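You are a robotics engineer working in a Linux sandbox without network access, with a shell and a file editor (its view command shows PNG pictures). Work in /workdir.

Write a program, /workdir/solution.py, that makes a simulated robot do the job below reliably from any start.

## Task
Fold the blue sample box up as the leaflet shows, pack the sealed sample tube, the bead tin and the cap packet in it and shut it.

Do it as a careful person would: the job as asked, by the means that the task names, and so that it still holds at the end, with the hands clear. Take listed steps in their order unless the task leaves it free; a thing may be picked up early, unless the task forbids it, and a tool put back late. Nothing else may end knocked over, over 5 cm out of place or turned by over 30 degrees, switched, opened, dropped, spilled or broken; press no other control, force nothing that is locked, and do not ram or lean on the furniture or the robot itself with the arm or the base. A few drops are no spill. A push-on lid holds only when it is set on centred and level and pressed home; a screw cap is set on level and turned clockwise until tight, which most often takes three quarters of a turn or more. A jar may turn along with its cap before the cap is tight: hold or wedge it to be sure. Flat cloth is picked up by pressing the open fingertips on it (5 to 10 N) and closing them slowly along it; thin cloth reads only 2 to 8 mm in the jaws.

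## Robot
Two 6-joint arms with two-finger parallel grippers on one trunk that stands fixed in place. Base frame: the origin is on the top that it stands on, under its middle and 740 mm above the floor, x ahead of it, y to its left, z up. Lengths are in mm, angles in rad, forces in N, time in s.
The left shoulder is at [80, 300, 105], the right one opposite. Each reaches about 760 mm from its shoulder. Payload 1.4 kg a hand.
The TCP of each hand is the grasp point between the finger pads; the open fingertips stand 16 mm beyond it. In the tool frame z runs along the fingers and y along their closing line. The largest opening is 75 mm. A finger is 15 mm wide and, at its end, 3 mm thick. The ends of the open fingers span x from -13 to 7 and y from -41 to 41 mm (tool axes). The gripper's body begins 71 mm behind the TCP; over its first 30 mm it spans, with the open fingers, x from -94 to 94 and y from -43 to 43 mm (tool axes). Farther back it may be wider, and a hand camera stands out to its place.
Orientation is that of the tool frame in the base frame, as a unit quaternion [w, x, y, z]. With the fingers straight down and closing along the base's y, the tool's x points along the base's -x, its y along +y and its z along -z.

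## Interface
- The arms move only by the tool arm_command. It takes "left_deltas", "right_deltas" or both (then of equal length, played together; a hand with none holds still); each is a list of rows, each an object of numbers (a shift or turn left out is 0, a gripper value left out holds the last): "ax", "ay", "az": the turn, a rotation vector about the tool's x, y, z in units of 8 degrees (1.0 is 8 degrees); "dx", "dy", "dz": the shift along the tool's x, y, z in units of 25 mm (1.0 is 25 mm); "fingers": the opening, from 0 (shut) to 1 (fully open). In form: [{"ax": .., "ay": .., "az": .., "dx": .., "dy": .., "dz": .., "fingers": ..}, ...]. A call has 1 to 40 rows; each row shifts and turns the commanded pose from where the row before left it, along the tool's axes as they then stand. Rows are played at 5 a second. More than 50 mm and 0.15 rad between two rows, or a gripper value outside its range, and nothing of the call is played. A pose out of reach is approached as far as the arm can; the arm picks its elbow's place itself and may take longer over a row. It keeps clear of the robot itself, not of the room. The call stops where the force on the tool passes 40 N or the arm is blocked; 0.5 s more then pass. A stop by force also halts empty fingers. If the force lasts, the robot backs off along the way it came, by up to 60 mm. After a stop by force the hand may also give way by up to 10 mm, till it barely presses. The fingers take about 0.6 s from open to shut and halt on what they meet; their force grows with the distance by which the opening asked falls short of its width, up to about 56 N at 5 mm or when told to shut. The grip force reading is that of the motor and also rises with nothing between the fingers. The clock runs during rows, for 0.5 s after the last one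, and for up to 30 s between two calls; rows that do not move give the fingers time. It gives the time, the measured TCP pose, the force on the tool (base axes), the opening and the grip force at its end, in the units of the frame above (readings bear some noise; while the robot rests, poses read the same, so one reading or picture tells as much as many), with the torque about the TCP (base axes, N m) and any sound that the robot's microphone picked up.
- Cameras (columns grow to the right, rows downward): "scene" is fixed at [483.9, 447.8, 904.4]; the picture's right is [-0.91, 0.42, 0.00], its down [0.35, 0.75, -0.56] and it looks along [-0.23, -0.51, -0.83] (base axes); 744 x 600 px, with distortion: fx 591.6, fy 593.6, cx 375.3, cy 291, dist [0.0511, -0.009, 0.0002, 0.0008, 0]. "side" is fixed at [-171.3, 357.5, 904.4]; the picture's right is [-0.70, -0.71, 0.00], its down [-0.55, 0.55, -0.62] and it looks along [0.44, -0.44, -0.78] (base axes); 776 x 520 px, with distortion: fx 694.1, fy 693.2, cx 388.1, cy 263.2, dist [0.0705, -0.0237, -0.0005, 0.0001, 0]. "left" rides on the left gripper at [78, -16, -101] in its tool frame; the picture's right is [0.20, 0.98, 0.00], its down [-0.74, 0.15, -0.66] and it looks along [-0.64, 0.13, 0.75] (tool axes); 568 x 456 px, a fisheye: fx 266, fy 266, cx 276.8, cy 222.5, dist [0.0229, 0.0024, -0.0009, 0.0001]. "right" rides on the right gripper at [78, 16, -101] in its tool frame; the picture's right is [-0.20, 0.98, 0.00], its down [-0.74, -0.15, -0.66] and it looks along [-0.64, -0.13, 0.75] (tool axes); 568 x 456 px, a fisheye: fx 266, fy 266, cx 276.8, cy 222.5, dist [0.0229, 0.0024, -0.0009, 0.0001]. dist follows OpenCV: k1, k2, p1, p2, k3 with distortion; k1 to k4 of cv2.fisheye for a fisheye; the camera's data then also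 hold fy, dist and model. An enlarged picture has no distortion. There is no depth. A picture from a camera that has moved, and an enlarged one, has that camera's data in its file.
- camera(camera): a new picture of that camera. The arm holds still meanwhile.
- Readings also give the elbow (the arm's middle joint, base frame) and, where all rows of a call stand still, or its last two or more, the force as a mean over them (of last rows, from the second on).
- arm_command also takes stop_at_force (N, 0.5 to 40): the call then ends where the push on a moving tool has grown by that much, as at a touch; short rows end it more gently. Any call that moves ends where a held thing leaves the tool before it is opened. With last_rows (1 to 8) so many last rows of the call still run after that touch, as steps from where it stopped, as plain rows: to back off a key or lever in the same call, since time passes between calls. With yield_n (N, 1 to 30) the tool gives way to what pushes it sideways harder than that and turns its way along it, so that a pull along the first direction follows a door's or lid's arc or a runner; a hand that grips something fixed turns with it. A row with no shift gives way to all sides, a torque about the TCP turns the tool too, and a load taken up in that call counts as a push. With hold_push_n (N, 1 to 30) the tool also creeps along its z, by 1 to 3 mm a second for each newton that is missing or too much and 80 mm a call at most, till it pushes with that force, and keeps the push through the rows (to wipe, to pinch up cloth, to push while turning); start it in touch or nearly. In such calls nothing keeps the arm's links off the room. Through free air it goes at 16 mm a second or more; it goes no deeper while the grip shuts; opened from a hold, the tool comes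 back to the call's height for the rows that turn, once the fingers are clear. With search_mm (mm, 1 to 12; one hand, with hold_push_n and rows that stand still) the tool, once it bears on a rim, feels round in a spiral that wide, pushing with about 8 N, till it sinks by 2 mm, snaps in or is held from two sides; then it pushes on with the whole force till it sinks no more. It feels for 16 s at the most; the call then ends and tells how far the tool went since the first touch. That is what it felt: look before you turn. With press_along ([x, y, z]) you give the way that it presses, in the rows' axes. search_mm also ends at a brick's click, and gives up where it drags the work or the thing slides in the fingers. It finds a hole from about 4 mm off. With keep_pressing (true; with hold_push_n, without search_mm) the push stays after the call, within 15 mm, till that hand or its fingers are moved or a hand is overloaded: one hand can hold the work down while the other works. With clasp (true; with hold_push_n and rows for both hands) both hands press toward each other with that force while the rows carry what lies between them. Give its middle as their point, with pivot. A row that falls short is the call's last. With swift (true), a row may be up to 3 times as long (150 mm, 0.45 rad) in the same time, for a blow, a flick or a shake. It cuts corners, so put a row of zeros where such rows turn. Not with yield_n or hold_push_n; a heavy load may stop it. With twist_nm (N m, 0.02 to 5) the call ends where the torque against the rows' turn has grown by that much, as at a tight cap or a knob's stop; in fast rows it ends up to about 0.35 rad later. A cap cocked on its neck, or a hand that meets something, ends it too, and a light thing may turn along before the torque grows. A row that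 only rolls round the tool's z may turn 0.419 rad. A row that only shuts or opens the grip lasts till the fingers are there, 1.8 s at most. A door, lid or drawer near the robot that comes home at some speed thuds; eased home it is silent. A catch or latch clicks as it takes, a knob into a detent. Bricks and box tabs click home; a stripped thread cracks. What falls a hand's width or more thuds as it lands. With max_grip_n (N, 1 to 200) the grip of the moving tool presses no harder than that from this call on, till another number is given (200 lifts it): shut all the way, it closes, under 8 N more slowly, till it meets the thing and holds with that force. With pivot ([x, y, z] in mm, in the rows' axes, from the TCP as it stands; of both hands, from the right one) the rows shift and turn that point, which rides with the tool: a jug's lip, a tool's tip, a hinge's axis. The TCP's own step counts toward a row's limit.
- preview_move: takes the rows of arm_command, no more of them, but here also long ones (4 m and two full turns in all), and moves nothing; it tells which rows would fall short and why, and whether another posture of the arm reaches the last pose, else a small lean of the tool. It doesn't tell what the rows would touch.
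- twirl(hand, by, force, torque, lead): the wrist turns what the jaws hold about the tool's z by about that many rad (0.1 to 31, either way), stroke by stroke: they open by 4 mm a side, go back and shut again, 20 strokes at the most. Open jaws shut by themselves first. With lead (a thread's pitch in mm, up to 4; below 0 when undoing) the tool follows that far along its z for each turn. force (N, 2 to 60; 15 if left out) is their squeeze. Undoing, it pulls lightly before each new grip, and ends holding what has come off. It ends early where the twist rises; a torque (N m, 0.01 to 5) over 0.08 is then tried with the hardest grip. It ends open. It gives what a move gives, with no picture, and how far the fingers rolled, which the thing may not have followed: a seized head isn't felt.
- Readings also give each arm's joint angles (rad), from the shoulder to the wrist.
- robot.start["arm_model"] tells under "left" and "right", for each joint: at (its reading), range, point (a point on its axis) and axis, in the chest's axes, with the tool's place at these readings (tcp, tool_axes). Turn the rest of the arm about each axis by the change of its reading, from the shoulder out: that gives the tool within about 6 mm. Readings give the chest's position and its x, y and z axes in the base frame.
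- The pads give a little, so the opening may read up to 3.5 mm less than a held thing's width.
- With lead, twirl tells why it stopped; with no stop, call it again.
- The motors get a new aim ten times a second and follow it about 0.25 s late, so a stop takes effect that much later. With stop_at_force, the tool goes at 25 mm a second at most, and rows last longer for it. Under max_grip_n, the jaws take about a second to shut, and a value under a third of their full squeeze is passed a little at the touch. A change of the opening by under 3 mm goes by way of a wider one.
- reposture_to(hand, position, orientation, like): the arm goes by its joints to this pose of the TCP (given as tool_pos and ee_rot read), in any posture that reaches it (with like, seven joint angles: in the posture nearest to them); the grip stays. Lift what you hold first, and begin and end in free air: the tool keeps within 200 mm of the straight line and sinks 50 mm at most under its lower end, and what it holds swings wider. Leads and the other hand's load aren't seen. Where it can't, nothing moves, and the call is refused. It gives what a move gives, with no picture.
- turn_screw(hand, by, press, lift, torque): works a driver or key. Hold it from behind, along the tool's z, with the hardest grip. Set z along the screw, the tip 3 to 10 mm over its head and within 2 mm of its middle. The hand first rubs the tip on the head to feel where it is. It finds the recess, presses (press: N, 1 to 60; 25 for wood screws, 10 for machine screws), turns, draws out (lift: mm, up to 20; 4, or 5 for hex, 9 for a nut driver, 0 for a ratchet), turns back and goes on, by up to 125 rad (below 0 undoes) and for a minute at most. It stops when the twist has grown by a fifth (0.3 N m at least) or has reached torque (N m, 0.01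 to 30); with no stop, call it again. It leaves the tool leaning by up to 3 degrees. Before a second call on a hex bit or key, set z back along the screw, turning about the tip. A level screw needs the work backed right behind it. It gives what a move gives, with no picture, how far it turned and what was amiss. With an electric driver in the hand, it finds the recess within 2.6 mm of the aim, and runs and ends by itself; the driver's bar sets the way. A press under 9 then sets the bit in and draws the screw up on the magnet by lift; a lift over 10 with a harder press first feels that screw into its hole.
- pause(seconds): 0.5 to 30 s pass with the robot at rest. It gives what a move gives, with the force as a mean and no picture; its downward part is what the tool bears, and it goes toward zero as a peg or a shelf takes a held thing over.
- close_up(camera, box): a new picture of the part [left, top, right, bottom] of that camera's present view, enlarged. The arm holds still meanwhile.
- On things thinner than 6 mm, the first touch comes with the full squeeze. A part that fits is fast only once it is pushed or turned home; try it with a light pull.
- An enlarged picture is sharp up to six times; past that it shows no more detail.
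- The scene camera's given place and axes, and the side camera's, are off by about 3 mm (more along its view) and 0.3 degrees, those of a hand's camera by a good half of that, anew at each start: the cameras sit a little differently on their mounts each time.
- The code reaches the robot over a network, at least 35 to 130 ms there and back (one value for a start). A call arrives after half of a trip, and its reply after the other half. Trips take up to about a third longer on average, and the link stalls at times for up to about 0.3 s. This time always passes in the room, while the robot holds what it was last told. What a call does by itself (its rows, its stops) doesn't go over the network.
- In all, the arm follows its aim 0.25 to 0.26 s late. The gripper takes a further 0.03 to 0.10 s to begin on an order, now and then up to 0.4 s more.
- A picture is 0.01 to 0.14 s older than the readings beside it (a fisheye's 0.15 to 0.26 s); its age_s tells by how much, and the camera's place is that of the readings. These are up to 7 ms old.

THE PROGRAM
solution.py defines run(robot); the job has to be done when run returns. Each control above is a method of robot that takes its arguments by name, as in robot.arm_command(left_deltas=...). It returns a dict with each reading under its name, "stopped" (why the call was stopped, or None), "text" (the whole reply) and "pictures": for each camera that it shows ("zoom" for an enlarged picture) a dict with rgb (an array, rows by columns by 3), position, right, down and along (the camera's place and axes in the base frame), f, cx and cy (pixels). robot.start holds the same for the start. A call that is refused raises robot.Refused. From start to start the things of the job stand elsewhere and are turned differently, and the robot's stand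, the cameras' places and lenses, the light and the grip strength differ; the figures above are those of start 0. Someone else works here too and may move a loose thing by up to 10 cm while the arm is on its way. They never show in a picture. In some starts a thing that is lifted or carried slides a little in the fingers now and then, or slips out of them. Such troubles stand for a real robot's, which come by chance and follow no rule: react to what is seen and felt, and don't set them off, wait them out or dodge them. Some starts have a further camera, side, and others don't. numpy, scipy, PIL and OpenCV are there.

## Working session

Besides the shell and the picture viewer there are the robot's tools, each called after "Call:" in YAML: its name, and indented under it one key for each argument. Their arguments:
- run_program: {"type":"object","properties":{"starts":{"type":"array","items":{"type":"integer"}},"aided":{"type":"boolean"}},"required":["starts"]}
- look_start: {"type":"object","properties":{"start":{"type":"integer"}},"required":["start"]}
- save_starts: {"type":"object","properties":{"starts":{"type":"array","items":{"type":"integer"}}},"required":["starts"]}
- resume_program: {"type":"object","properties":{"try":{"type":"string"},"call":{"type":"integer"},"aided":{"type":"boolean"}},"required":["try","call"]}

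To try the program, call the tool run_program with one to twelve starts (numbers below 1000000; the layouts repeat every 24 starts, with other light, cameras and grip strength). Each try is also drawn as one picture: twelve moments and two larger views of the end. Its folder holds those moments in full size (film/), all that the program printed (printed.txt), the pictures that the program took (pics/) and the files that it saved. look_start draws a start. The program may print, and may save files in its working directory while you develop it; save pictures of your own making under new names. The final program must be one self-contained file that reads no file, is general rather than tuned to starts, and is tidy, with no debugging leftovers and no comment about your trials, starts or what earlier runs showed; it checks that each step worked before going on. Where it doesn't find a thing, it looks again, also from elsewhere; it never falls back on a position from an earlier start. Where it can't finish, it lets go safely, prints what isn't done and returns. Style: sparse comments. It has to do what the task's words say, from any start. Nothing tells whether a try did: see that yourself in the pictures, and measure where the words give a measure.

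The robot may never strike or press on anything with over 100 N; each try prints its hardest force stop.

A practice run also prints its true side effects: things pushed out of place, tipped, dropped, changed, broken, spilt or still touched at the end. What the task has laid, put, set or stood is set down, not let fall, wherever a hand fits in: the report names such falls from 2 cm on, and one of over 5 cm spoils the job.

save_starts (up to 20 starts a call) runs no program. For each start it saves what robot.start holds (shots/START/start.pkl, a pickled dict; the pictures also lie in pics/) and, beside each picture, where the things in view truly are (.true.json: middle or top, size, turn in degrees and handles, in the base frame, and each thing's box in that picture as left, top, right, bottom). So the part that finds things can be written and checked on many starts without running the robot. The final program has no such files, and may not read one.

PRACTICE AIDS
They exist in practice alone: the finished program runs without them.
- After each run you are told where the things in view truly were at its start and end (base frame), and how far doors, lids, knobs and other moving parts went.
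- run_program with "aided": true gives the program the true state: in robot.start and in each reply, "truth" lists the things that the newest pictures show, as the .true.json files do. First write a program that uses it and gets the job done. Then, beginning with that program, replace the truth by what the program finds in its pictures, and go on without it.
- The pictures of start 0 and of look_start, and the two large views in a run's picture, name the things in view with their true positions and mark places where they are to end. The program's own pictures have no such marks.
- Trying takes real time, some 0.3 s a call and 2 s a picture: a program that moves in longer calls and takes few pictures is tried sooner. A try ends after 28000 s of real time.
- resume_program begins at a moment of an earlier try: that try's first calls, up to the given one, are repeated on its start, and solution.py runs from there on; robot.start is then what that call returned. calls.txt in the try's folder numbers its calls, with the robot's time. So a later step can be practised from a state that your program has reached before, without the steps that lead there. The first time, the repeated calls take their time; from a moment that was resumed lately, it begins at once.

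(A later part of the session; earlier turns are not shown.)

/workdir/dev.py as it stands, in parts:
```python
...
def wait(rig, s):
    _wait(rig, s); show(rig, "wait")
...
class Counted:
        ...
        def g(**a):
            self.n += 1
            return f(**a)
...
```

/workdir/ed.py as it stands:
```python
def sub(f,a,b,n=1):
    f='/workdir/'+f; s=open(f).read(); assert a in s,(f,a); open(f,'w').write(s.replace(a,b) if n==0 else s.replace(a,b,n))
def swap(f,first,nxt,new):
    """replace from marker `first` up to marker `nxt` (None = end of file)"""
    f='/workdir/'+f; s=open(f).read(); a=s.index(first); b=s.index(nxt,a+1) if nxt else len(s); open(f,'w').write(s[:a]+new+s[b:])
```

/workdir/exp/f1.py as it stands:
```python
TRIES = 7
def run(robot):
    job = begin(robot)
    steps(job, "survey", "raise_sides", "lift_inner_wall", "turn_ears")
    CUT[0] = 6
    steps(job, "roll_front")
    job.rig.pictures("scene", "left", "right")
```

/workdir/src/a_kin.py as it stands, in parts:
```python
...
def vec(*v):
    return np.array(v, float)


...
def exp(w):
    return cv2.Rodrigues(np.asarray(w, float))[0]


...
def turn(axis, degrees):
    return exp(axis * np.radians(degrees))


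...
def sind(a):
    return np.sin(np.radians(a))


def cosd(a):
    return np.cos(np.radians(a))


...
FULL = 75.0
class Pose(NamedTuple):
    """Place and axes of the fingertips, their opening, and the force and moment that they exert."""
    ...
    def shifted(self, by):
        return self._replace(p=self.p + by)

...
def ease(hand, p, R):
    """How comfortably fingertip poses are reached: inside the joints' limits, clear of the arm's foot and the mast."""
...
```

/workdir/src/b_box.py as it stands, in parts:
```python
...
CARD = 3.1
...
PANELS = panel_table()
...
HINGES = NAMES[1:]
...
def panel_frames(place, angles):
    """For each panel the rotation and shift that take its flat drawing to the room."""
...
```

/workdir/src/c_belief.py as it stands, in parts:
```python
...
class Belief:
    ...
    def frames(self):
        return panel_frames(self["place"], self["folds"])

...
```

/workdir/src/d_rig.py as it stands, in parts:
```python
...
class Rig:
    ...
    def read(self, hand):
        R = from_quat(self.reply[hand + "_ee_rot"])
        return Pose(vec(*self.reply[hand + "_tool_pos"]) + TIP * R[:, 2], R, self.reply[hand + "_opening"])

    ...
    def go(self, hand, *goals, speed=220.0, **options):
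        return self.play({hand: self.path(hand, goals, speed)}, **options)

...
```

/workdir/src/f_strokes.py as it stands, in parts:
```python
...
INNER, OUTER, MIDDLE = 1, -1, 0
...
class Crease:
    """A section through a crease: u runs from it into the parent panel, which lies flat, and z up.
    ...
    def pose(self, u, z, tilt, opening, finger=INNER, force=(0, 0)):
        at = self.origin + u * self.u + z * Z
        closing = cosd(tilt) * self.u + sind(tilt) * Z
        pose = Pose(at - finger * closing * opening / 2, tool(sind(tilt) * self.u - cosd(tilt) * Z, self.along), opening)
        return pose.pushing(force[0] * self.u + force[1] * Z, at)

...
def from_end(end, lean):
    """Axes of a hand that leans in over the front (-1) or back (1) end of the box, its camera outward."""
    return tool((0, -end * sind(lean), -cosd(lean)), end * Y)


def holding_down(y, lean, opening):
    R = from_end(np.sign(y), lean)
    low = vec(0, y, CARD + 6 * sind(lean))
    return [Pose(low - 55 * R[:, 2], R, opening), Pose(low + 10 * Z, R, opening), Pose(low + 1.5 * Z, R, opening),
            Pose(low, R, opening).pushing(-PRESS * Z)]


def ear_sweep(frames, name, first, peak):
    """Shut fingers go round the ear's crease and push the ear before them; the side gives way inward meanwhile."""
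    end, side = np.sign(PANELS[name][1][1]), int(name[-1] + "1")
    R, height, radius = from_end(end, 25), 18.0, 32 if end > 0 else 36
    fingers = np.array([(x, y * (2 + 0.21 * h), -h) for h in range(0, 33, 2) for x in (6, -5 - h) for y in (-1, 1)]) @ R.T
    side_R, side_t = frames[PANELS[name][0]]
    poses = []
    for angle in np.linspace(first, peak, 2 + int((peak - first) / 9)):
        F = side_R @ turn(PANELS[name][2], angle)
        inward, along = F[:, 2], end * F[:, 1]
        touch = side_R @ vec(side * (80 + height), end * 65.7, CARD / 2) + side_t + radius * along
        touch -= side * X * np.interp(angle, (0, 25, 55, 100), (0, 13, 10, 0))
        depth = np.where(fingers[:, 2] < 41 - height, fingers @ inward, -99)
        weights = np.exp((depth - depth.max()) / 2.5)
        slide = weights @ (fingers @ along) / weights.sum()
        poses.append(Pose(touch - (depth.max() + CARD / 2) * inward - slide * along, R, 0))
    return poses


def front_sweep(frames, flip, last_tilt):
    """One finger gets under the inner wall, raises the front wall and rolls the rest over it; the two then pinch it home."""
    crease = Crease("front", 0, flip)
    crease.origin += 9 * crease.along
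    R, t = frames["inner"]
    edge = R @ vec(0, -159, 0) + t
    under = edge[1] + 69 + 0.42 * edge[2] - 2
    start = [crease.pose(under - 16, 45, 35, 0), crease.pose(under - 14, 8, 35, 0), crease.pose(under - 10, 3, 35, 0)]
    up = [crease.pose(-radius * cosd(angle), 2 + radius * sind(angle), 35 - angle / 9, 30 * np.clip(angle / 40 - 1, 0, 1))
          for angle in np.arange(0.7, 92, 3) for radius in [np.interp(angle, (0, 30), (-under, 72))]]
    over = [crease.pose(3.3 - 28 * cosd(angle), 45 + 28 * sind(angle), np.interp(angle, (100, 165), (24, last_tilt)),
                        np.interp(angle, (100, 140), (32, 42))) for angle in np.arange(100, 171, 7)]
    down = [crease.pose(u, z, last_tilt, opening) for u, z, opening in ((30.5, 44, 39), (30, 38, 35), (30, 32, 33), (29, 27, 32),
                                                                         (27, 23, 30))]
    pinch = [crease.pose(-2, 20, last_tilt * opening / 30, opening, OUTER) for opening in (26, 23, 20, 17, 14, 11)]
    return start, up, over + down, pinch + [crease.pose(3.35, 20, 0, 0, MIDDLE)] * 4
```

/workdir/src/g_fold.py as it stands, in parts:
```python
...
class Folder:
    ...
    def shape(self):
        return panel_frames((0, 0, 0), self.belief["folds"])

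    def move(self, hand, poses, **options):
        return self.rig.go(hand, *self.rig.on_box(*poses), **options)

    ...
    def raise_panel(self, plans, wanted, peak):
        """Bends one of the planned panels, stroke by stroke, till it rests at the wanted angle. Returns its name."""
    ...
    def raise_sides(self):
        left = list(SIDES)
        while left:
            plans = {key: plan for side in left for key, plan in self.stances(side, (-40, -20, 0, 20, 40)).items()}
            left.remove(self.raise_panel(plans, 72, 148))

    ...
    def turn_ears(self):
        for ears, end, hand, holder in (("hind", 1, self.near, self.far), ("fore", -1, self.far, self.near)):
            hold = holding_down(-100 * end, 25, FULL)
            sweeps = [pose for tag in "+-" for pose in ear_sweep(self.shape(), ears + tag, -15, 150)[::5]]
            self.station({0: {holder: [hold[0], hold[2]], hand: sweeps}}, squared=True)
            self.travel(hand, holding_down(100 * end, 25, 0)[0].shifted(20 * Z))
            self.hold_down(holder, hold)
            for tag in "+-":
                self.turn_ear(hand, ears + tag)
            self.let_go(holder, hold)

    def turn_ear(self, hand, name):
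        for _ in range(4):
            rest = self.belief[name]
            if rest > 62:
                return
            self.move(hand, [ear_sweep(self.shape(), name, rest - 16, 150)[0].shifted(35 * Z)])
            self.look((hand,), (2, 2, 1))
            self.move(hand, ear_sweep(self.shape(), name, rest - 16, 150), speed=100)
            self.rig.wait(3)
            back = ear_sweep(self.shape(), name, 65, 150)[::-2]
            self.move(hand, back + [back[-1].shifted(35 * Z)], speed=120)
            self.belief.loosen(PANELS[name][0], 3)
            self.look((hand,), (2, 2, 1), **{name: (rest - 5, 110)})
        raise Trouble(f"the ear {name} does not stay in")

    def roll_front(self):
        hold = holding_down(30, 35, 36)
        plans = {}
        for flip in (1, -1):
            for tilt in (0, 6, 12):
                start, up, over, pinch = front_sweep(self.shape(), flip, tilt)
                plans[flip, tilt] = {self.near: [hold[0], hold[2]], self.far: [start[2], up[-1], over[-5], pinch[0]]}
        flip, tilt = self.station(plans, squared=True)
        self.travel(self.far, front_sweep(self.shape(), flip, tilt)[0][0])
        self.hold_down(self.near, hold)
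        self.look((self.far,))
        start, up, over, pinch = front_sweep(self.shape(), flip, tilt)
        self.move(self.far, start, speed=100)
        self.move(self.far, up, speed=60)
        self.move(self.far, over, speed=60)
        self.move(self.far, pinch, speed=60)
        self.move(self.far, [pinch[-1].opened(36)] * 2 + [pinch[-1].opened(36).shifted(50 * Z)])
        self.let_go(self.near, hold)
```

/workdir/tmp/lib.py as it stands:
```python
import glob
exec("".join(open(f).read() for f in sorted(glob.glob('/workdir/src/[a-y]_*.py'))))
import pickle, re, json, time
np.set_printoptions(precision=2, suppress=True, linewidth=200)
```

Call:
run_program:
  starts: [9,1,5,13]
  aided: true

```text
start 9: the program ran to its end; ended at 303 s after 158 calls; force stops 0; side effects: none; picture: runs/037_start9/film.png
truly, at the start (base frame, mm): blue sample box middle [269.0, -196.0, 2.0], turned -176.0 degrees; sealed sample tube middle [282.0, 241.0, 21.0], turned -37.0 degrees; blue sample box inside top [269.0, -197.0, 3.0], turned -176.0 degrees; bead tin middle [191.0, 189.0, 18.0], turned -37.0 degrees; cap packet middle [258.0, 139.0, 18.0], turned -33.0 degrees; blue sample box left back ear middle [377.0, -279.0, 2.0], turned to 0.0 degrees (shut 90.0, open 0.0); blue sample box left lid wing middle [374.0, -368.0, 2.0], turned to 0.0 degrees (shut 90.0, open 0.0); blue sample box left side middle [372.0, -189.0, 2.0], turned to 0.0 degrees (shut 90.0, open 0.0); blue sample box back wall middle [275.0, -286.0, 2.0], turned to -0.0 degrees (shut 90.0, open 0.0); blue sample box lid middle [281.0, -372.0, 2.0], turned to 0.0 degrees (shut 90.0, open 0.0); sample board middle [251.0, 200.0, 7.0], turned -37.0 degrees; blue sample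 box lid flap middle [286.0, -452.0, 2.0], turned to 0.0 degrees (shut 90.0, open 0.0); blue sample box left front ear middle [365.0, -96.0, 2.0], turned to -0.0 degrees (shut 90.0, open 0.0); blue sample box right lid wing middle [188.0, -380.0, 2.0], turned to 0.0 degrees (shut 90.0, open 0.0); blue sample box right back ear middle [172.0, -292.0, 2.0], turned to 0.0 degrees (shut 90.0, open 0.0); blue sample box front wall middle [263.0, -105.0, 2.0], turned to -0.0 degrees (shut 90.0, open 0.0)
truly, at the end (base frame, mm): blue sample box middle [303.0, -146.0, 2.0], turned -180.0 degrees; sealed sample tube middle [282.0, 241.0, 21.0], turned -37.0 degrees; blue sample box inside top [303.0, -148.0, 3.0], turned -180.0 degrees; bead tin middle [191.0, 189.0, 18.0], turned -37.0 degrees; cap packet middle [258.0, 139.0, 18.0], turned -33.0 degrees; blue sample box inner wall middle [302.0, -65.0, 55.0], turned to 67.2 degrees (shut 90.0, open 0.0); blue sample box wall top middle [302.0, -49.0, 38.0], turned to 22.9 degrees (shut 90.0, open 0.0); blue sample box back wall middle [303.0, -237.0, 2.0], turned to 0.1 degrees (shut 90.0, open 0.0); blue sample box front wall middle [302.0, -63.0, 18.0], turned to 51.1 degrees (shut 90.0, open 0.0); blue sample box left back ear middle [365.0, -214.0, 27.0], turned to 82.7 degrees (shut 90.0, open 0.0); blue sample box right front ear middle [243.0, -78.0, 28.0], turned to 83.9 degrees (shut 90.0, open 0.0); blue sample box right back ear middle [241.0, -217.0, 27.0], turned to 79.7 degrees (shut 90.0, open 0.0); blue sample box left front ear middle [361.0, -78.0, 28.0], turned to 85.3 degrees (shut 90.0, open 0.0); blue sample box right side middle [217.0, -147.0, 23.0], turned to 79.3 degrees (shut 90.0, open 0.0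); blue sample box left side middle [389.0, -145.0, 23.0], turned to 78.3 degrees (shut 90.0, open 0.0); blue sample box lid middle [304.0, -322.0, 2.0], turned to -0.2 degrees (shut 90.0, open 0.0)
truly, parts that move: blue sample box left back ear turns from 90 (shut) to 0 (open) degrees: 0 at the start, -1.8 to 145.7 on the way, 82.7 at the end; blue sample box left lid wing turns from 90 (shut) to 0 (open) degrees: 0 at the start, 0 to 0.1 on the way, 0.1 at the end; blue sample box left side turns from 90 (shut) to 0 (open) degrees: 0 at the start, 0 to 135.2 on the way, 78.3 at the end; blue sample box back wall turns from 90 (shut) to 0 (open) degrees: -0 at the start, -4.4 to 0.3 on the way, 0.1 at the end; blue sample box lid turns from 90 (shut) to 0 (open) degrees: 0 at the start, -0.2 to 3.4 on the way, -0.2 at the end; blue sample box lid flap turns from 90 (shut) to 0 (open) degrees: 0 at the start, 0 to 0 on the way, 0 at the end; blue sample box left front ear turns from 90 (shut) to 0 (open) degrees: -0 at the start, -1.8 to 149.5 on the way, 85.3 at the end; blue sample box right lid wing turns from 90 (shut) to 0 (open) degrees: 0 at the start, 0 to 0.1 on the way, 0.1 at the end

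start 1: the program crashed; ended at 24 s after 14 calls; force stops 0; side effects: none; picture: runs/037_start1/film.png
truly, at the start (base frame, mm): blue sample box middle [244.0, 209.0, 2.0], turned 14.0 degrees; sealed sample tube middle [257.0, -151.0, 21.0], turned -170.0 degrees; blue sample box inside top [244.0, 210.0, 3.0], turned 14.0 degrees; bead tin middle [281.0, -49.0, 18.0], turned -170.0 degrees; cap packet middle [199.0, -65.0, 18.0], turned -166.0 degrees; blue sample box right back ear middle [322.0, 322.0, 2.0], turned to 0.0 degrees (shut 90.0, open 0.0); blue sample box right side middle [344.0, 234.0, 2.0], turned to 0.0 degrees (shut 90.0, open 0.0); blue sample box right lid wing middle [290.0, 405.0, 2.0], turned to 0.0 degrees (shut 90.0, open 0.0); blue sample box right front ear middle [367.0, 144.0, 2.0], turned to -0.0 degrees (shut 90.0, open 0.0); blue sample box back wall middle [222.0, 297.0, 2.0], turned to -0.0 degrees (shut 90.0, open 0.0); blue sample box lid middle [201.0, 380.0, 2.0], turned to 0.0 degrees (shut 90.0, open 0.0); blue sample box front wall middle [267.0, 121.0, 2.0], turned to -0.0 degrees (shut 90.0, open 0.0); blue sample box wall top middle [273.0, 97.0, 2.0], turned to -0.0 degrees (shut 90.0, open 0.0); box leaflet middle [577.0, 93.0, 133.0], turned -88.0 degrees; sample board middle [248.0, -101.0, 7.0], turned -170.0 degrees; blue sample box inner wall middle [279.0, 73.0, 2.0], turned to 0.0 degrees (shut 90.0, open 0.0)
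truly, at the end (base frame, mm): blue sample box middle [244.0, 209.0, 2.0], turned 14.0 degrees; sealed sample tube middle [257.0, -151.0, 21.0], turned -170.0 degrees; blue sample box inside top [244.0, 210.0, 3.0], turned 14.0 degrees; bead tin middle [281.0, -49.0, 18.0], turned -170.0 degrees; cap packet middle [199.0, -65.0, 18.0], turned -166.0 degrees; blue sample box back wall middle [222.0, 297.0, 2.0], turned to -0.0 degrees (shut 90.0, open 0.0); blue sample box left side middle [144.0, 183.0, 2.0], turned to 0.0 degrees (shut 90.0, open 0.0); blue sample box left back ear middle [122.0, 271.0, 2.0], turned to 0.0 degrees (shut 90.0, open 0.0); blue sample box front wall middle [267.0, 121.0, 2.0], turned to -0.0 degrees (shut 90.0, open 0.0); blue sample box right side middle [344.0, 234.0, 2.0], turned to 0.0 degrees (shut 90.0, open 0.0); blue sample box wall top middle [273.0, 97.0, 2.0], turned to -0.0 degrees (shut 90.0, open 0.0); blue sample box left front ear middle [167.0, 93.0, 2.0], turned to -0.0 degrees (shut 90.0, open 0.0); blue sample box right back ear middle [322.0, 322.0, 2.0], turned to 0.0 degrees (shut 90.0, open 0.0); blue sample box lid middle [201.0, 380.0, 2.0], turned to 0.0 degrees (shut 90.0, open 0.0); blue sample box inner wall middle [279.0, 73.0, 2.0], turned to 0.0 degrees (shut 90.0, open 0.0); blue sample box right front ear middle [367.0, 144.0, 2.0], turned to -0.0 degrees (shut 90.0, open 0.0)
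truly, parts that move: blue sample box right back ear turns from 90 (shut) to 0 (open) degrees: 0 at the start, 0 to 0 on the way, 0 at the end; blue sample box right side turns from 90 (shut) to 0 (open) degrees: 0 at the start, 0 to 0 on the way, 0 at the end; blue sample box right lid wing turns from 90 (shut) to 0 (open) degrees: 0 at the start, 0 to 0 on the way, 0 at the end; blue sample box right front ear turns from 90 (shut) to 0 (open) degrees: -0 at the start, -0 to -0 on the way, -0 at the end; blue sample box back wall turns from 90 (shut) to 0 (open) degrees: -0 at the start, -0 to -0 on the way, -0 at the end; blue sample box lid turns from 90 (shut) to 0 (open) degrees: 0 at the start, 0 to 0 on the way, 0 at the end; blue sample box front wall turns from 90 (shut) to 0 (open) degrees: -0 at the start, -0 to -0 on the way, -0 at the end; blue sample box wall top turns from 90 (shut) to 0 (open) degrees: -0 at the start, -0 to -0 on the way, -0 at the end
Traceback (most recent call last):
  File "solution.py", line 1285, in run
    steps(job, "survey", "raise_sides", "lift_inner_wall", "turn_ears")
    ~~~~~^^^^^^^^^^^^^^^^^^^^^^^^^^^^^^^^^^^^^^^^^^^^^^^^^^^^^^^^^^^^^^
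  File "solution.py", line 1261, in steps
    say("=====", name); getattr(job, name)(); save(job, name)
                        ~~~~~~~~~~~~~~~~~~^^
  File "solution.py", line 940, in survey
    pics += self.calibrate(hand)
            ~~~~~~~~~~~~~~^^^^^^
  File "solution.py", line 954, in calibrate
    self.rig.go(hand, Pose(middle - (back + spare / 3) * out + height * Z, R, FULL))
    ~~~~~~~~~~~^^^^^^^^^^^^^^^^^^^^^^^^^^^^^^^^^^^^^^^^^^^^^^^^^^^^^^^^^^^^^^^^^^^^^
  File "solution.py", line 673, in go
    return self.play({hand: self.path(hand, goals, speed)}, **options)
           ~~~~~~~~~^^^^^^^^^^^^^^^^^^^^^^^^^^^^^^^^^^^^^^^^^^^^^^^^^^
  File "solution.py", line 1218, in play
    try: ok = _play(rig, {h: p[first:first + k] or p[-1:] for h, p in paths.items()}, **o)
              ~~~~~^^^^^^^^^^^^^^^^^^^^^^^^^^^^^^^^^^^^^^^^^^^^^^^^^^^^^^^^^^^^^^^^^^^^^^^
  File "solution.py", line 663, in play
    raise Trouble("a pose was out of reach")
<run_path>.Trouble: a pose was out of reach

start 5: the program crashed; ended at 22 s after 14 calls; force stops 0; side effects: none; picture: runs/037_start5/film.png
truly, at the start (base frame, mm): blue sample box middle [236.0, -178.0, 2.0], turned 96.0 degrees; sealed sample tube middle [308.0, 148.0, 21.0], turned -75.0 degrees; blue sample box inside top [234.0, -178.0, 3.0], turned 96.0 degrees; bead tin middle [206.0, 165.0, 18.0], turned -75.0 degrees; cap packet middle [228.0, 84.0, 18.0], turned -71.0 degrees; blue sample box left front ear middle [339.0, -270.0, 2.0], turned to -0.0 degrees (shut 90.0, open 0.0); blue sample box inner wall middle [375.0, -162.0, 2.0], turned to 0.0 degrees (shut 90.0, open 0.0); blue sample box wall top middle [351.0, -165.0, 2.0], turned to -0.0 degrees (shut 90.0, open 0.0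); blue sample box front wall middle [326.0, -168.0, 2.0], turned to -0.0 degrees (shut 90.0, open 0.0); blue sample box left side middle [247.0, -280.0, 2.0], turned to 0.0 degrees (shut 90.0, open 0.0); sample board middle [261.0, 136.0, 7.0], turned -75.0 degrees; blue sample box left back ear middle [158.0, -290.0, 2.0], turned to 0.0 degrees (shut 90.0, open 0.0); blue sample box right front ear middle [317.0, -65.0, 2.0], turned to -0.0 degrees (shut 90.0, open 0.0); blue sample box back wall middle [146.0, -188.0, 2.0], turned to -0.0 degrees (shut 90.0, open 0.0); blue sample box right side middle [224.0, -75.0, 2.0], turned to 0.0 degrees (shut 90.0, open 0.0); blue sample box left lid wing middle [68.0, -290.0, 2.0], turned to 0.0 degrees (shut 90.0, open 0.0)
truly, at the end (base frame, mm): blue sample box middle [236.0, -178.0, 2.0], turned 96.0 degrees; sealed sample tube middle [308.0, 148.0, 21.0], turned -75.0 degrees; blue sample box inside top [234.0, -178.0, 3.0], turned 96.0 degrees; bead tin middle [206.0, 165.0, 18.0], turned -75.0 degrees; cap packet middle [228.0, 84.0, 18.0], turned -71.0 degrees; blue sample box back wall middle [146.0, -188.0, 2.0], turned to -0.0 degrees (shut 90.0, open 0.0); blue sample box left side middle [247.0, -280.0, 2.0], turned to 0.0 degrees (shut 90.0, open 0.0); blue sample box left back ear middle [158.0, -290.0, 2.0], turned to 0.0 degrees (shut 90.0, open 0.0); blue sample box front wall middle [326.0, -168.0, 2.0], turned to -0.0 degrees (shut 90.0, open 0.0); blue sample box right side middle [224.0, -75.0, 2.0], turned to 0.0 degrees (shut 90.0, open 0.0); blue sample box right back ear middle [135.0, -85.0, 2.0], turned to 0.0 degrees (shut 90.0, open 0.0); blue sample box wall top middle [351.0, -165.0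, 2.0], turned to -0.0 degrees (shut 90.0, open 0.0); blue sample box lid middle [61.0, -197.0, 2.0], turned to 0.0 degrees (shut 90.0, open 0.0); blue sample box left front ear middle [339.0, -270.0, 2.0], turned to -0.0 degrees (shut 90.0, open 0.0); blue sample box left lid wing middle [68.0, -290.0, 2.0], turned to 0.0 degrees (shut 90.0, open 0.0); blue sample box inner wall middle [375.0, -162.0, 2.0], turned to 0.0 degrees (shut 90.0, open 0.0)
truly, parts that move: blue sample box left front ear turns from 90 (shut) to 0 (open) degrees: -0 at the start, -0 to -0 on the way, -0 at the end; blue sample box inner wall turns from 90 (shut) to 0 (open) degrees: 0 at the start, 0 to 0 on the way, 0 at the end; blue sample box wall top turns from 90 (shut) to 0 (open) degrees: -0 at the start, -0 to -0 on the way, -0 at the end; blue sample box front wall turns from 90 (shut) to 0 (open) degrees: -0 at the start, -0 to -0 on the way, -0 at the end; blue sample box left side turns from 90 (shut) to 0 (open) degrees: 0 at the start, 0 to 0 on the way, 0 at the end; blue sample box left back ear turns from 90 (shut) to 0 (open) degrees: 0 at the start, 0 to 0 on the way, 0 at the end; blue sample box right front ear turns from 90 (shut) to 0 (open) degrees: -0 at the start, -0 to -0 on the way, -0 at the end; blue sample box back wall turns from 90 (shut) to 0 (open) degrees: -0 at the start, -0 to -0 on the way, -0 at the end
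Traceback (most recent call last):
  File "solution.py", line 1285, in run
    steps(job, "survey", "raise_sides", "lift_inner_wall", "turn_ears")
    ~~~~~^^^^^^^^^^^^^^^^^^^^^^^^^^^^^^^^^^^^^^^^^^^^^^^^^^^^^^^^^^^^^^
  File "solution.py", line 1261, in steps
    say("=====", name); getattr(job, name)(); save(job, name)
                        ~~~~~~~~~~~~~~~~~~^^
  File "solution.py", line 940, in survey
    pics += self.calibrate(hand)
            ~~~~~~~~~~~~~~^^^^^^
  File "solution.py", line 954, in calibrate
    self.rig.go(hand, Pose(middle - (back + spare / 3) * out + height * Z, R, FULL))
    ~~~~~~~~~~~^^^^^^^^^^^^^^^^^^^^^^^^^^^^^^^^^^^^^^^^^^^^^^^^^^^^^^^^^^^^^^^^^^^^^
  File "solution.py", line 673, in go
    return self.play({hand: self.path(hand, goals, speed)}, **options)
           ~~~~~~~~~^^^^^^^^^^^^^^^^^^^^^^^^^^^^^^^^^^^^^^^^^^^^^^^^^^
  File "solution.py", line 1218, in play
    try: ok = _play(rig, {h: p[first:first + k] or p[-1:] for h, p in paths.items()}, **o)
              ~~~~~^^^^^^^^^^^^^^^^^^^^^^^^^^^^^^^^^^^^^^^^^^^^^^^^^^^^^^^^^^^^^^^^^^^^^^^
  File "solution.py", line 663, in play
    raise Trouble("a pose was out of reach")
<run_path>.Trouble: a pose was out of reach

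start 13: the program crashed; ended at 23 s after 14 calls; force stops 0; side effects: none; picture: runs/037_start13/film.png
truly, at the start (base frame, mm): blue sample box middle [197.0, -170.0, 2.0], turned 104.0 degrees; sealed sample tube middle [194.0, 58.0, 21.0], turned -166.0 degrees; blue sample box inside top [195.0, -171.0, 3.0], turned 104.0 degrees; bead tin middle [213.0, 160.0, 18.0], turned -166.0 degrees; cap packet middle [131.0, 140.0, 18.0], turned -162.0 degrees; blue sample box left front ear middle [312.0, -248.0, 2.0], turned to -0.0 degrees (shut 90.0, open 0.0); blue sample box inner wall middle [333.0, -137.0, 2.0], turned to 0.0 degrees (shut 90.0, open 0.0); blue sample box left side middle [222.0, -270.0, 2.0], turned to 0.0 degrees (shut 90.0, open 0.0); blue sample box wall top middle [309.0, -142.0, 2.0], turned to -0.0 degrees (shut 90.0, open 0.0); blue sample box front wall middle [285.0, -148.0, 2.0], turned to -0.0 degrees (shut 90.0, open 0.0); blue sample box left back ear middle [134.0, -292.0, 2.0], turned to 0.0 degrees (shut 90.0, open 0.0); blue sample box right front ear middle [262.0, -48.0, 2.0], turned to -0.0 degrees (shut 90.0, open 0.0); sample board middle [182.0, 106.0, 7.0], turned -166.0 degrees; blue sample box back wall middle [109.0, -192.0, 2.0], turned to -0.0 degrees (shut 90.0, open 0.0); blue sample box right side middle [172.0, -70.0, 2.0], turned to 0.0 degrees (shut 90.0, open 0.0); green wiping cloth middle [242.0, -618.0, 19.0], its own corners [[267.0, -687.0, 1.0], [330.0, -607.0, 19.0], [292.0, -580.0, 19.0], [179.0, -700.0, 1.0]], 28% lying open
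truly, at the end (base frame, mm): blue sample box middle [197.0, -170.0, 2.0], turned 104.0 degrees; sealed sample tube middle [194.0, 58.0, 21.0], turned -166.0 degrees; blue sample box inside top [195.0, -171.0, 3.0], turned 104.0 degrees; bead tin middle [213.0, 160.0, 18.0], turned -166.0 degrees; cap packet middle [131.0, 140.0, 18.0], turned -162.0 degrees; blue sample box left side middle [222.0, -270.0, 2.0], turned to 0.0 degrees (shut 90.0, open 0.0); blue sample box front wall middle [285.0, -148.0, 2.0], turned to -0.0 degrees (shut 90.0, open 0.0); blue sample box back wall middle [109.0, -192.0, 2.0], turned to -0.0 degrees (shut 90.0, open 0.0); blue sample box wall top middle [309.0, -142.0, 2.0], turned to -0.0 degrees (shut 90.0, open 0.0); blue sample box left front ear middle [312.0, -248.0, 2.0], turned to -0.0 degrees (shut 90.0, open 0.0); blue sample box left back ear middle [134.0, -292.0, 2.0], turned to 0.0 degrees (shut 90.0, open 0.0); blue sample box right side middle [172.0, -70.0, 2.0], turned to 0.0 degrees (shut 90.0, open 0.0); blue sample box inner wall middle [333.0, -137.0, 2.0], turned to 0.0 degrees (shut 90.0, open 0.0); blue sample box right front ear middle [262.0, -48.0, 2.0], turned to -0.0 degrees (shut 90.0, open 0.0); blue sample box right back ear middle [85.0, -92.0, 2.0], turned to 0.0 degrees (shut 90.0, open 0.0); blue sample box lid middle [26.0, -212.0, 2.0], turned to 0.0 degrees (shut 90.0, open 0.0)
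truly, parts that move: blue sample box left front ear turns from 90 (shut) to 0 (open) degrees: -0 at the start, -0 to -0 on the way, -0 at the end; blue sample box inner wall turns from 90 (shut) to 0 (open) degrees: 0 at the start, 0 to 0 on the way, 0 at the end; blue sample box left side turns from 90 (shut) to 0 (open) degrees: 0 at the start, 0 to 0 on the way, 0 at the end; blue sample box wall top turns from 90 (shut) to 0 (open) degrees: -0 at the start, -0 to -0 on the way, -0 at the end; blue sample box front wall turns from 90 (shut) to 0 (open) degrees: -0 at the start, -0 to -0 on the way, -0 at the end; blue sample box left back ear turns from 90 (shut) to 0 (open) degrees: 0 at the start, 0 to 0 on the way, 0 at the end; blue sample box right front ear turns from 90 (shut) to 0 (open) degrees: -0 at the start, -0 to -0 on the way, -0 at the end; blue sample box back wall turns from 90 (shut) to 0 (open) degrees: -0 at the start, -0 to -0 on the way, -0 at the end
Traceback (most recent call last):
  File "solution.py", line 1285, in run
    steps(job, "survey", "raise_sides", "lift_inner_wall", "turn_ears")
    ~~~~~^^^^^^^^^^^^^^^^^^^^^^^^^^^^^^^^^^^^^^^^^^^^^^^^^^^^^^^^^^^^^^
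  File "solution.py", line 1261, in steps
    say("=====", name); getattr(job, name)(); save(job, name)
                        ~~~~~~~~~~~~~~~~~~^^
  File "solution.py", line 940, in survey
    pics += self.calibrate(hand)
            ~~~~~~~~~~~~~~^^^^^^
  File "solution.py", line 954, in calibrate
    self.rig.go(hand, Pose(middle - (back + spare / 3) * out + height * Z, R, FULL))
    ~~~~~~~~~~~^^^^^^^^^^^^^^^^^^^^^^^^^^^^^^^^^^^^^^^^^^^^^^^^^^^^^^^^^^^^^^^^^^^^^
  File "solution.py", line 673, in go
    return self.play({hand: self.path(hand, goals, speed)}, **options)
           ~~~~~~~~~^^^^^^^^^^^^^^^^^^^^^^^^^^^^^^^^^^^^^^^^^^^^^^^^^^
  File "solution.py", line 1218, in play
    try: ok = _play(rig, {h: p[first:first + k] or p[-1:] for h, p in paths.items()}, **o)
              ~~~~~^^^^^^^^^^^^^^^^^^^^^^^^^^^^^^^^^^^^^^^^^^^^^^^^^^^^^^^^^^^^^^^^^^^^^^^
  File "solution.py", line 663, in play
    raise Trouble("a pose was out of reach")
<run_path>.Trouble: a pose was out of reach
```

```bash
cd /workdir && cat > b.sh <<'E'
#!/bin/bash
# brief log of the tries of one run: b.sh 037 [width]
cd /workdir; for d in runs/$1_*; do echo "## $d"; grep -E "^=====|station|scan|SAVED|stopped|reach|carry:.*box|drag:.*box|NOTE" $d/out.txt | sed -E 's/ score / s/; s/ \|[lr] \[.* g[0-9]+ / /' | cut -c1-${2:-150} | awk '/^   scan/{gsub(/[(),\x27]/,""); printf "%s:%s(%s)%s ", $2, $(NF-3), $NF, $(NF-2); n=1; next} /^=====/{next} {if(n)print ""; n=0; print}'; echo; grep -A30 Traceback $d/printed.txt | tail -1; done; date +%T
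E
chmod +x b.sh; ./b.sh 037
```

```text
## runs/037_start1
23.8 #14 calibrate:954  ["left hand out of reach, approached as far as the arm can: row 8 (row 8: the arm would meet the robot's body; short by 1.0 mm

<run_path>.Trouble: a pose was out of reach
## runs/037_start13
23.1 #14 calibrate:954  ["right hand out of reach, approached as far as the arm can: row 6 (row 6: the arm would meet the robot's body; short by 1.0 m

<run_path>.Trouble: a pose was out of reach
## runs/037_start5
22.3 #14 calibrate:954  ["right hand out of reach, approached as far as the arm can: row 6 (row 6: the arm would meet the robot's body; short by 1.0 m

<run_path>.Trouble: a pose was out of reach
## runs/037_start9
SAVED survey call 17 box 269 -196 -176 z2 t0 
station ('side-', 40, 1) 0.1s [ 266.7 -187.2 -176.2] margin 0.41 crowd 3
side-:18(18.1)s121 side-:40(41.3)s93 side-:45(45.6)s95 side-:77(77.9)s49 
station ('side+', -40, -1) 0.1s [ 252.2 -188.9 -176.8] margin 0.14 crowd 4
side+:16(11.8)s89 side+:39(39.4)s72 side+:47(46.6)s61 side+:79(79.0)s17 
SAVED raise_sides call 75 box 264 -202 -179 z2 t0 side+=79 side-=78 
station ('inner', 0, -1) 0.0s [ 260.9 -194.  -178.7] margin 0.39 crowd 4
rim:8(2.0)s74 
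SAVED lift_inner_wall call 84 box 264 -217 -178 z2 t0 inner=2 rim=14 side-=78 side+=79 
169.4 #87 carry:1057 box 265 -217 -179 z2 t0 side-=90  
174.3 #88 carry:1061 box 300 -145 180 z2 t0 side-=78  
station 0 29.7s [ 297.2 -138.3 -180.1] margin 0.11 crowd 1
hind+:3(5.9)s0 hind+:4(14.0)s0 hind+:85(79.8)s6 hind-:89(82.8)s5 
station 0 0.0s [ 299.4 -139.  -179.6] margin 0.17 crowd 2
fore+:83(83.9)s14 fore-:93(85.3)s6 
SAVED turn_ears call 138 box 303 -146 -180 z2 t0 fore-=85 rim=13 inner=2 hind-=83 hind+=80 side-=74 
station (-1, 12) 0.0s [ 299.7 -138.2 -179.5] margin 0.45 crowd 2
SAVED roll_front call 155 box 303 -146 -180 z2 t0 inner=67 rim=23 front=51 hind-=83 fore+=84 hind+=80 fore-=85 side+=79 side-=78 

16:33:55
```

```bash
cd /workdir && grep -v seen runs/037_start9/out.txt | sed -n '/===== turn_ears/,$p' | cut -c1-190 | grep -v "F\[ *-\?[012] -\?[012] -\?[012]\] o[0-9.]* g0 *$" | sed -n '3,22p;/===== roll_front/,$p'
```

```text
174.3 #88 carry:1061 |r [-119.8 -79.9 66.6] d[ 0.5 -0.6 -0.9] r[ 0.1 -0.2 0.1] F[1 0 0] o48.0 g0 box 300 -145 180 z2 t0 side-=78  
station 0 29.7s [ 297.2 -138.3 -180.1] margin 0.11 crowd 1
177.0 #91 turn_ears:1139 |r [ -0.4 124.1 75.8] d[-0.4 0.9 0.3] r[ 0.5 -0.5 0. ] F[-1 0 0] o0.0 g35  
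184.4 #95 hold_down:1125 |l [ 3.4 -107.7 -3.6] d[ 3.4 -7.7 -9.2] r[-2.3 -0.7 0. ] F[ 3 -3 30] o74.6 g0  
185.7 #96 turn_ear:1150 |r [105.8 80.8 48.8] d[-1. 0.5 0.1] r[ 0.1 -0.2 0.2] F[ 0 -1 0] o0.0 g35  
190.7 #98 turn_ear:1152 |r [79.1 54.5 19.7] d[14.3 7.4 -1.7] r[ 1.5 -3.5 -0.4] F[1 1 0] o0.0 g34 hind+=6 side+=108  
194.4 #99 wait  
196.6 #100 turn_ear:1155 |r [56.6 91.6 56.5] d[ 1.1 -1.2 -0.2] r[-0.4 -0.7 -0.1] F[-1 -1 1] o0.0 g35 box 302 -146 -179 z2 t0 side+=80  
   scan ('hind+',) -5..111 -> 3 score 0 true 5.9
198.6 #102 turn_ear:1150 |r [105.1 81.3 49.7] d[-0.1 0.1 0.8] r[-0.2 -0. 0.1] F[0 0 0] o0.0 g35  
203.7 #104 turn_ear:1152 |r [77.4 85.7 17.2] d[13.7 38.3 -3.8] r[10.6 -2.8 -1.7] F[ 1 15 8] o0.0 g34 box 302 -145 -180 z3 t1 hind+=32 back=-4 side+=100 lid=3  
207.3 #105 wait  
209.6 #106 turn_ear:1155 |r [54.7 92.1 55.9] d[ 0.2 -0.7 -0.3] r[-0.3 -0.3 -0.2] F[0 0 0] o0.0 g35 box 302 -145 -179 z2 t0 hind+=14 back=0 side+=80 lid=-0  
   scan ('hind+',) -2..110 -> 4 score 0 true 14.0
211.5 #108 turn_ear:1150 |r [102.6 82.2 50.7] d[-1.1 0.5 0.9] r[-0.1 0.1 0.2] F[-1 -1 1] o0.0 g35  
216.6 #110 turn_ear:1152 |r [61.6 50.3 21. ] d[-1.9 2.8 0.1] r[ 0.5 -0. 0. ] F[-1 1 1] o0.0 g34 box 302 -146 -179 z2 t0 hind+=145 side+=87  
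220.2 #111 wait hind+=141 side+=82  
222.5 #112 turn_ear:1155 |r [53.2 93.9 54.8] d[-1.1 1.1 -1.3] r[ 0.2 -0.2 0. ] F[ 0 0 -1] o0.0 g35 hind+=80 side+=79  
   scan ('hind+',) -1..111 -> 85 score 6 true 79.8
224.6 #114 turn_ear:1150 |r [-109.6 80.7 47. ] d[-1.7 0.4 -0.6] r[ 0.2 -0.1 -0. ] F[-1 0 1] o0.0 g34  
===== roll_front
station (-1, 12) 0.0s [ 299.7 -138.2 -179.5] margin 0.45 crowd 2
273.6 #139 roll_front:1168 |l [ -30.9 -132.4 68.8] d[-0.3 -0.6 -1.2] r[-0.2 0.2 0.1] F[ 0 0 -1] o0.0 g36  
275.4 #140 roll_front:1168 |l [ 0.2 -162.6 68.7] d[-0.2 -0.5 -1.3] r[ 0. -0.1 -0. ] F[-1 0 0] o0.0 g37  
276.7 #141 roll_front:1168 |l [ 8.4 -170.7 46.1] d[-0.6 -0.5 1.1] r[-0.2 0.1 0.1] F[ 0 -1 0] o0.0 g36  
281.2 #145 hold_down:1125 |r [ 6. 34.8 0.9] d[ 6. 4.8 -5.7] r[ 1.1 -1.7 0. ] F[ 0 1 22] o36.2 g0 box 302 -146 -180 z1 t0  
282.8 #147 roll_front:1172 |l [ 8.8 -164.3 3.9] d[-0.2 -0.1 0.9] r[ 0.1 -0. -0.2] F[0 0 1] o0.0 g36  
289.7 #148 roll_front:1173 |l [ 11.4 -84.6 67.5] d[ 2.4 -2.9 -0.2] r[-0.3 -0.4 -0.2] F[ 1 -3 2] o29.8 g0 box 303 -146 -180 z1 t0 inner=13 rim=50 front=62  
291.6 #149 roll_front:1174 |l [ 10.9 -61.7 63.1] d[1.9 3.6 4.4] r[ 1.4 -0. -0.2] F[ 1 -2 3] o40.8 g0 rim=48 front=88 fore+=98 fore-=99  
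293.9 #150 roll_front:1174 |l [ 11.2 -51.3 49.1] d[2.2 6.3 9.2] r[ 2.6 -0.6 -0.3] F[-1 -1 8] o38.9 g0 rim=55 inner=24 front=93 fore+=112 fore-=112 side+=81 side-=81  
295.3 #151 roll_front:1174 |l [ 13.8 -53.2 39.4] d[ 4.8 3.4 19.5] r[ 2.8 -1.5 -0.3] F[-4 -6 26] o32.4 g14 rim=42 inner=50 fore+=110 fore-=110  
297.7 #152 roll_front:1175 |l [ 12.5 -63. 31.5] d[ 3.5 2.5 11.1] r[ 1.6 -1. -0.4] F[ 0 -2 14] o11.5 g11 box 302 -146 -180 z1 t0 inner=123 front=90 fore+=90 fore-=90 side+=87 side-=87  
299.1 #153 roll_front:1175 |l [ 12.5 -64.5 30.5] d[ 3.5 1.2 10.5] r[ 1.2 -1. -0.4] F[-3 1 17] o8.4 g51 rim=54  
300.8 #154 roll_front:1176 |l [ 10.3 -65.3 70.2] d[1.3 0.3 0.2] r[ 0.4 -0.2 -0.1] F[ 2 -2 -1] o36.2 g0 box 302 -146 -179 z1 t0 inner=68 rim=23 front=51 fore+=84 fore-=85 side+=79 side-=78  
302.6 #155 let_go:1128 |r [ 0.6 62.6 50.9] d[ 0.6 1. -0.7] r[ 0.1 -0.2 -0. ] F[-1 0 0] o36.5 g0 box 303 -146 -180 z2 t0  
SAVED roll_front call 155 box 303 -146 -180 z2 t0 inner=67 rim=23 front=51 hind-=83 fore+=84 hind+=80 fore-=85 side+=79 side-=78 
```

```bash
cd /workdir && python3 - <<'E'
from ed import *
swap('src/f_strokes.py',"def ear_sweep(",None,'''def ear_sweep(frames, name, first, peak):
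    """One fingertip goes round the ear's crease and pushes the ear before it, low down, where the side gives least."""
    end, side = np.sign(PANELS[name][1][1]), int(name[-1] + "1")
    R, height, radius, opening = from_end(end, 36), 12.0, 34 if end > 0 else 38, 36
    finger = np.array([(x, 0, -h) for h in range(0, 45, 2) for x in (6, -5 - h)]) @ R.T
    finger = np.vstack([finger, finger + side * X * (2 - 0.21 * finger @ R[:, 2:])])
    side_R, side_t = frames[PANELS[name][0]]
    poses = []
    for angle in np.linspace(first, peak, 2 + int((peak - first) / 9)):
        F = side_R @ turn(PANELS[name][2], angle)
        inward, along = F[:, 2], end * F[:, 1]
        touch = side_R @ vec(side * (80 + height), end * 65.7, CARD / 2) + side_t + radius * along
        touch = vec(touch[0] - side * np.interp(angle, (0, 25, 55, 100), (0, 14, 12, 0)), touch[1], height)
        depth = np.where(finger[:, 2] < 41 - height, finger @ inward, -99)
        weights = np.exp((depth - depth.max()) / 2.5)
        tip = touch - (depth.max() + CARD / 2) * inward - weights @ (finger @ along) / weights.sum() * along
        poses.append(Pose(vec(tip[0] - side * opening / 2, tip[1], height), R, opening))
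    return poses


def front_sweep(frames, flip, tilt):
    """One finger gets under the inner wall, raises the front wall, creases the rim and rolls the rest over the ears.

    Both fingers then pinch the wall home.
    """
    crease = Crease("front", 0, flip)
    crease.origin += 9 * crease.along
    R, t = frames["inner"]
    edge = R @ vec(0, -159, 0) + t
    under = edge[1] + 69 + 0.42 * edge[2] - 2
    start = [crease.pose(under - 16, 45, 35, 0), crease.pose(under - 14, 8, 35, 0), crease.pose(under - 10, 3, 35, 0)]
    up = [crease.pose(-radius * cosd(angle), 2 + radius * sind(angle), 35 - angle / 9, 0)
          for angle in np.arange(0.7, 80, 3) for radius in [np.interp(angle, (0, 30, 80), (-under, 72, 66))]]
    up += [crease.pose(u, z, 26, 0, force=(0, -3)) for u, z in ((-8, 60), (-6, 53), (-6, 46))]
    over = [crease.pose(u, z, max(lean, tilt), opening, force=(0, -3))
            for u, z, lean, opening in ((2, 60, 24, 14), (12, 62, 18, 44), (22, 57, 13, 50), (27, 50, 0, 50), (28, 45, 0, 46),
                                        (28, 41, 0, 36), (28, 36, 0, 33), (27, 31, 0, 32), (25, 27, 0, 29))]
    pinch = [crease.pose(-2, z, tilt * (opening - 12) / 17, opening, OUTER)
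             for z, opening in ((22, 26), (22, 22), (22, 19), (21, 16), (20, 14), (18, 12))]
    return start, up, over, pinch + [crease.pose(3.35, z, 0, opening, MIDDLE) for z, opening in ((15, 10), (12, 9), (12, 0), (12, 0))]
''')
sub('src/g_fold.py',"""        self.move(self.far, up, speed=60)
""","""        self.move(self.far, up, speed=60)
        self.rig.wait(3)
""")
sub('src/g_fold.py',"self.raise_panel(plans, 72, 148)","self.raise_panel(plans, 76, 155)")
sub('src/g_fold.py',"""            self.rig.go(hand, Pose(middle - (back + spare / 3) * out + height * Z, R, FULL))
""","""            places = middle + height * Z + np.arange(-back - spare / 3, 200, 10)[:, None] * out
            self.rig.go(hand, Pose(places[np.minimum(ease(hand, places, R[None].repeat(len(places), 0)), 0.12).argmax()], R, FULL))
""")
sub('src/g_fold.py',"holding_down(100 * end, 25, 0)[0].shifted(20 * Z))","holding_down(100 * end, 36, 36)[0].shifted(25 * Z))")
sub('src/g_fold.py',"[0].shifted(35 * Z)])","[0].shifted(45 * Z)])")
sub('src/g_fold.py',"back[-1].shifted(35 * Z)]","back[-1].shifted(48 * Z)]")
sub('src/g_fold.py',"ear_sweep(self.shape(), name, rest - 16, 150)","ear_sweep(self.shape(), name, rest - 14, 144)",0)
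sub('src/g_fold.py',"name, 65, 150)","name, 62, 144)")
sub('src/g_fold.py',"ears + tag, -15, 150)","ears + tag, -14, 144)")
E
sed -i "s/-15,150/-14,144/; s/^    class J.*/    raise SystemExit/" tmp/maps.py; python3 tmp/maps.py | cut -c1-95 | awk 'NR%10!=0'; python3 - <<'E'
exec(open('/workdir/tmp/lib.py').read())
f=np.array([78. if h.startswith('side') else 0 for h in HINGES])
print(np.array([p.p+[18,0,0] for p in ear_sweep(panel_frames((0,0,0),f),'hind+',-14,144)]).T.round(0))
E
./build.sh exp/f1.py
```

```text
hind
 -100  .  .  .  .  5 14 24 34  |   .  .  6 16 25 33 42 50  |   .  6 14 23 26 25 25 24  |  
 -120  .  .  .  .  3 12 22 32  |   .  .  3 11 19 28 37 46  |   .  0  9 16 16 16 16 16  |  
 -140  .  .  .  .  2 12 22 32  |   .  .  .  6 15 24 33 41  |   .  .  4  5  6  7  7  8  |  
 -160  .  .  .  .  4 14 24 33  |   .  .  .  2 11 21 29 31  |   .  .  .  .  .  .  .  0  |  
 -180  .  .  .  .  2 11 21 30  |   .  .  .  .  9 16 19 21  |   .  .  .  .  .  .  .  .  |  
 -200  .  .  .  .  .  8 18 28  |   .  .  .  .  2  6  9 12  |   .  .  .  .  .  .  .  .  |  
 -220  .  .  .  .  .  7 17 25  |   .  .  .  .  .  .  0  4  |   .  .  .  .  .  .  .  .  |  
 -240  .  .  .  .  .  7 17  5  |   .  .  .  .  .  .  .  .  |   .  .  .  .  .  .  .  .  |  
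fore
 -100  .  9 19 29 39 49 55 48  |   .  .  4 14 24 34 41 46  |   .  .  .  4 14 21 27 32  |  
 -120  .  8 18 28 38 46 51 36  |   .  .  5 15 25 32 38 42  |   .  .  .  7 13 19 24 28  |  
 -140  .  7 16 26 36 42 45 21  |   .  .  7 17 24 29 34 39  |   .  .  .  5 11 16 21 21  |  
 -160  .  5 15 24 34 39 29  5  |   .  1 10 16 21 26 31 36  |   .  .  .  3  9 14 14 15  |  
 -180  .  4 14 24 31 34 12  .  |   .  3  8 14 19 24 29 33  |   .  .  .  2  6  7  8  8  |  
 -200  .  5 15 24 29 16  .  .  |   .  1  7 12 17 22 24 26  |   .  .  .  .  .  0  1  2  |  
 -220  .  6 16 22 18  .  .  .  |   .  0  5  8 12 14 17 19  |   .  .  .  .  .  .  .  .  |  
 -240  .  7 15 17  .  .  .  .  |   .  .  .  0  3  7  9 12  |   .  .  .  .  .  .  .  .  |  
front 0
 -100  5 15 25 25 21 16 10  1  |   6 15 25 30 27 23 18 12  |   2 10 15 20 30 28 24 20  |  
 -120  4 14 23 20 15  9  0  .  |   5 15 25 25 22 17 12  4  |   .  7 14 18 26 23 19 13  |  
 -140  5 15 17 13  7  .  .  .  |   5 15 24 20 16 10  2  .  |   .  4 12 16 22 17 12  5  |  
 -160  7 14 10  3  .  .  .  .  |   7 17 18 13  8  .  .  .  |   .  1 10 15 19 18 14  9  |  
 -180  4  5  .  .  .  .  .  .  |   8 14 10  3  .  .  .  .  |   .  0  9 13 14 10  5  .  |  
 -200  .  .  .  .  .  .  .  .  |   6  4  .  .  .  .  .  .  |   .  .  3  4  4  .  .  .  |  
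 -220  .  .  .  .  .  .  .  .  |   2  6  2  .  .  .  .  .  |   .  .  .  .  .  .  .  .  |  
 -240  .  .  .  .  .  .  .  .  |   .  .  .  .  .  .  .  .  |   .  .  .  .  .  .  .  .  |  
front 8
 -100  5 15 25 35 37 32 27 20  |   5 15 25 35 45 42 39 34  |   2 11 16 20 30 39 44 41  |  
 -120  4 14 24 34 33 28 21 13  |   5 15 25 35 43 39 35 29  |   .  7 14 19 26 35 38 37  |  
 -140  5 15 25 32 28 22 14  0  |   5 15 25 35 39 35 30 23  |   .  4 12 17 22 31 30 29  |  
 -160  7 16 25 27 21 13  .  .  |   7 17 27 35 34 29 23 15  |   .  1 11 15 19 23 22 22  |  
 -180  4 13 22 19 11  .  .  .  |   8 18 27 32 28 22 13  .  |   .  0  9 14 14 14 15 15  |  
 -200  1 11 16  7  .  .  .  .  |   6 16 25 26 19  7  .  .  |   .  .  3  4  5  6  7  7  |  
 -220  0 10  .  .  .  .  .  .  |   5 14 17 13  .  .  .  .  |   .  .  .  .  .  .  .  0  |  
 -240  .  .  .  .  .  .  .  .  |   .  2  5  0  .  .  .  .  |   .  .  .  .  .  .  .  .  |  
[[100.  95.  88.  78.  67.  61.  56.  53.  50.  49.  48.  49.  50.  52.  52.  53.  56.  58.  62.]
 [ 75.  82.  94. 103. 105. 104. 102.  99.  95.  90.  86.  80.  75.  69.  64.  59.  54.  50.  45.]
 [ 12.  12.  12.  12.  12.  12.  12.  12.  12.  12.  12.  12.  12.  12.  12.  12.  12.  12.  12.]]
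```

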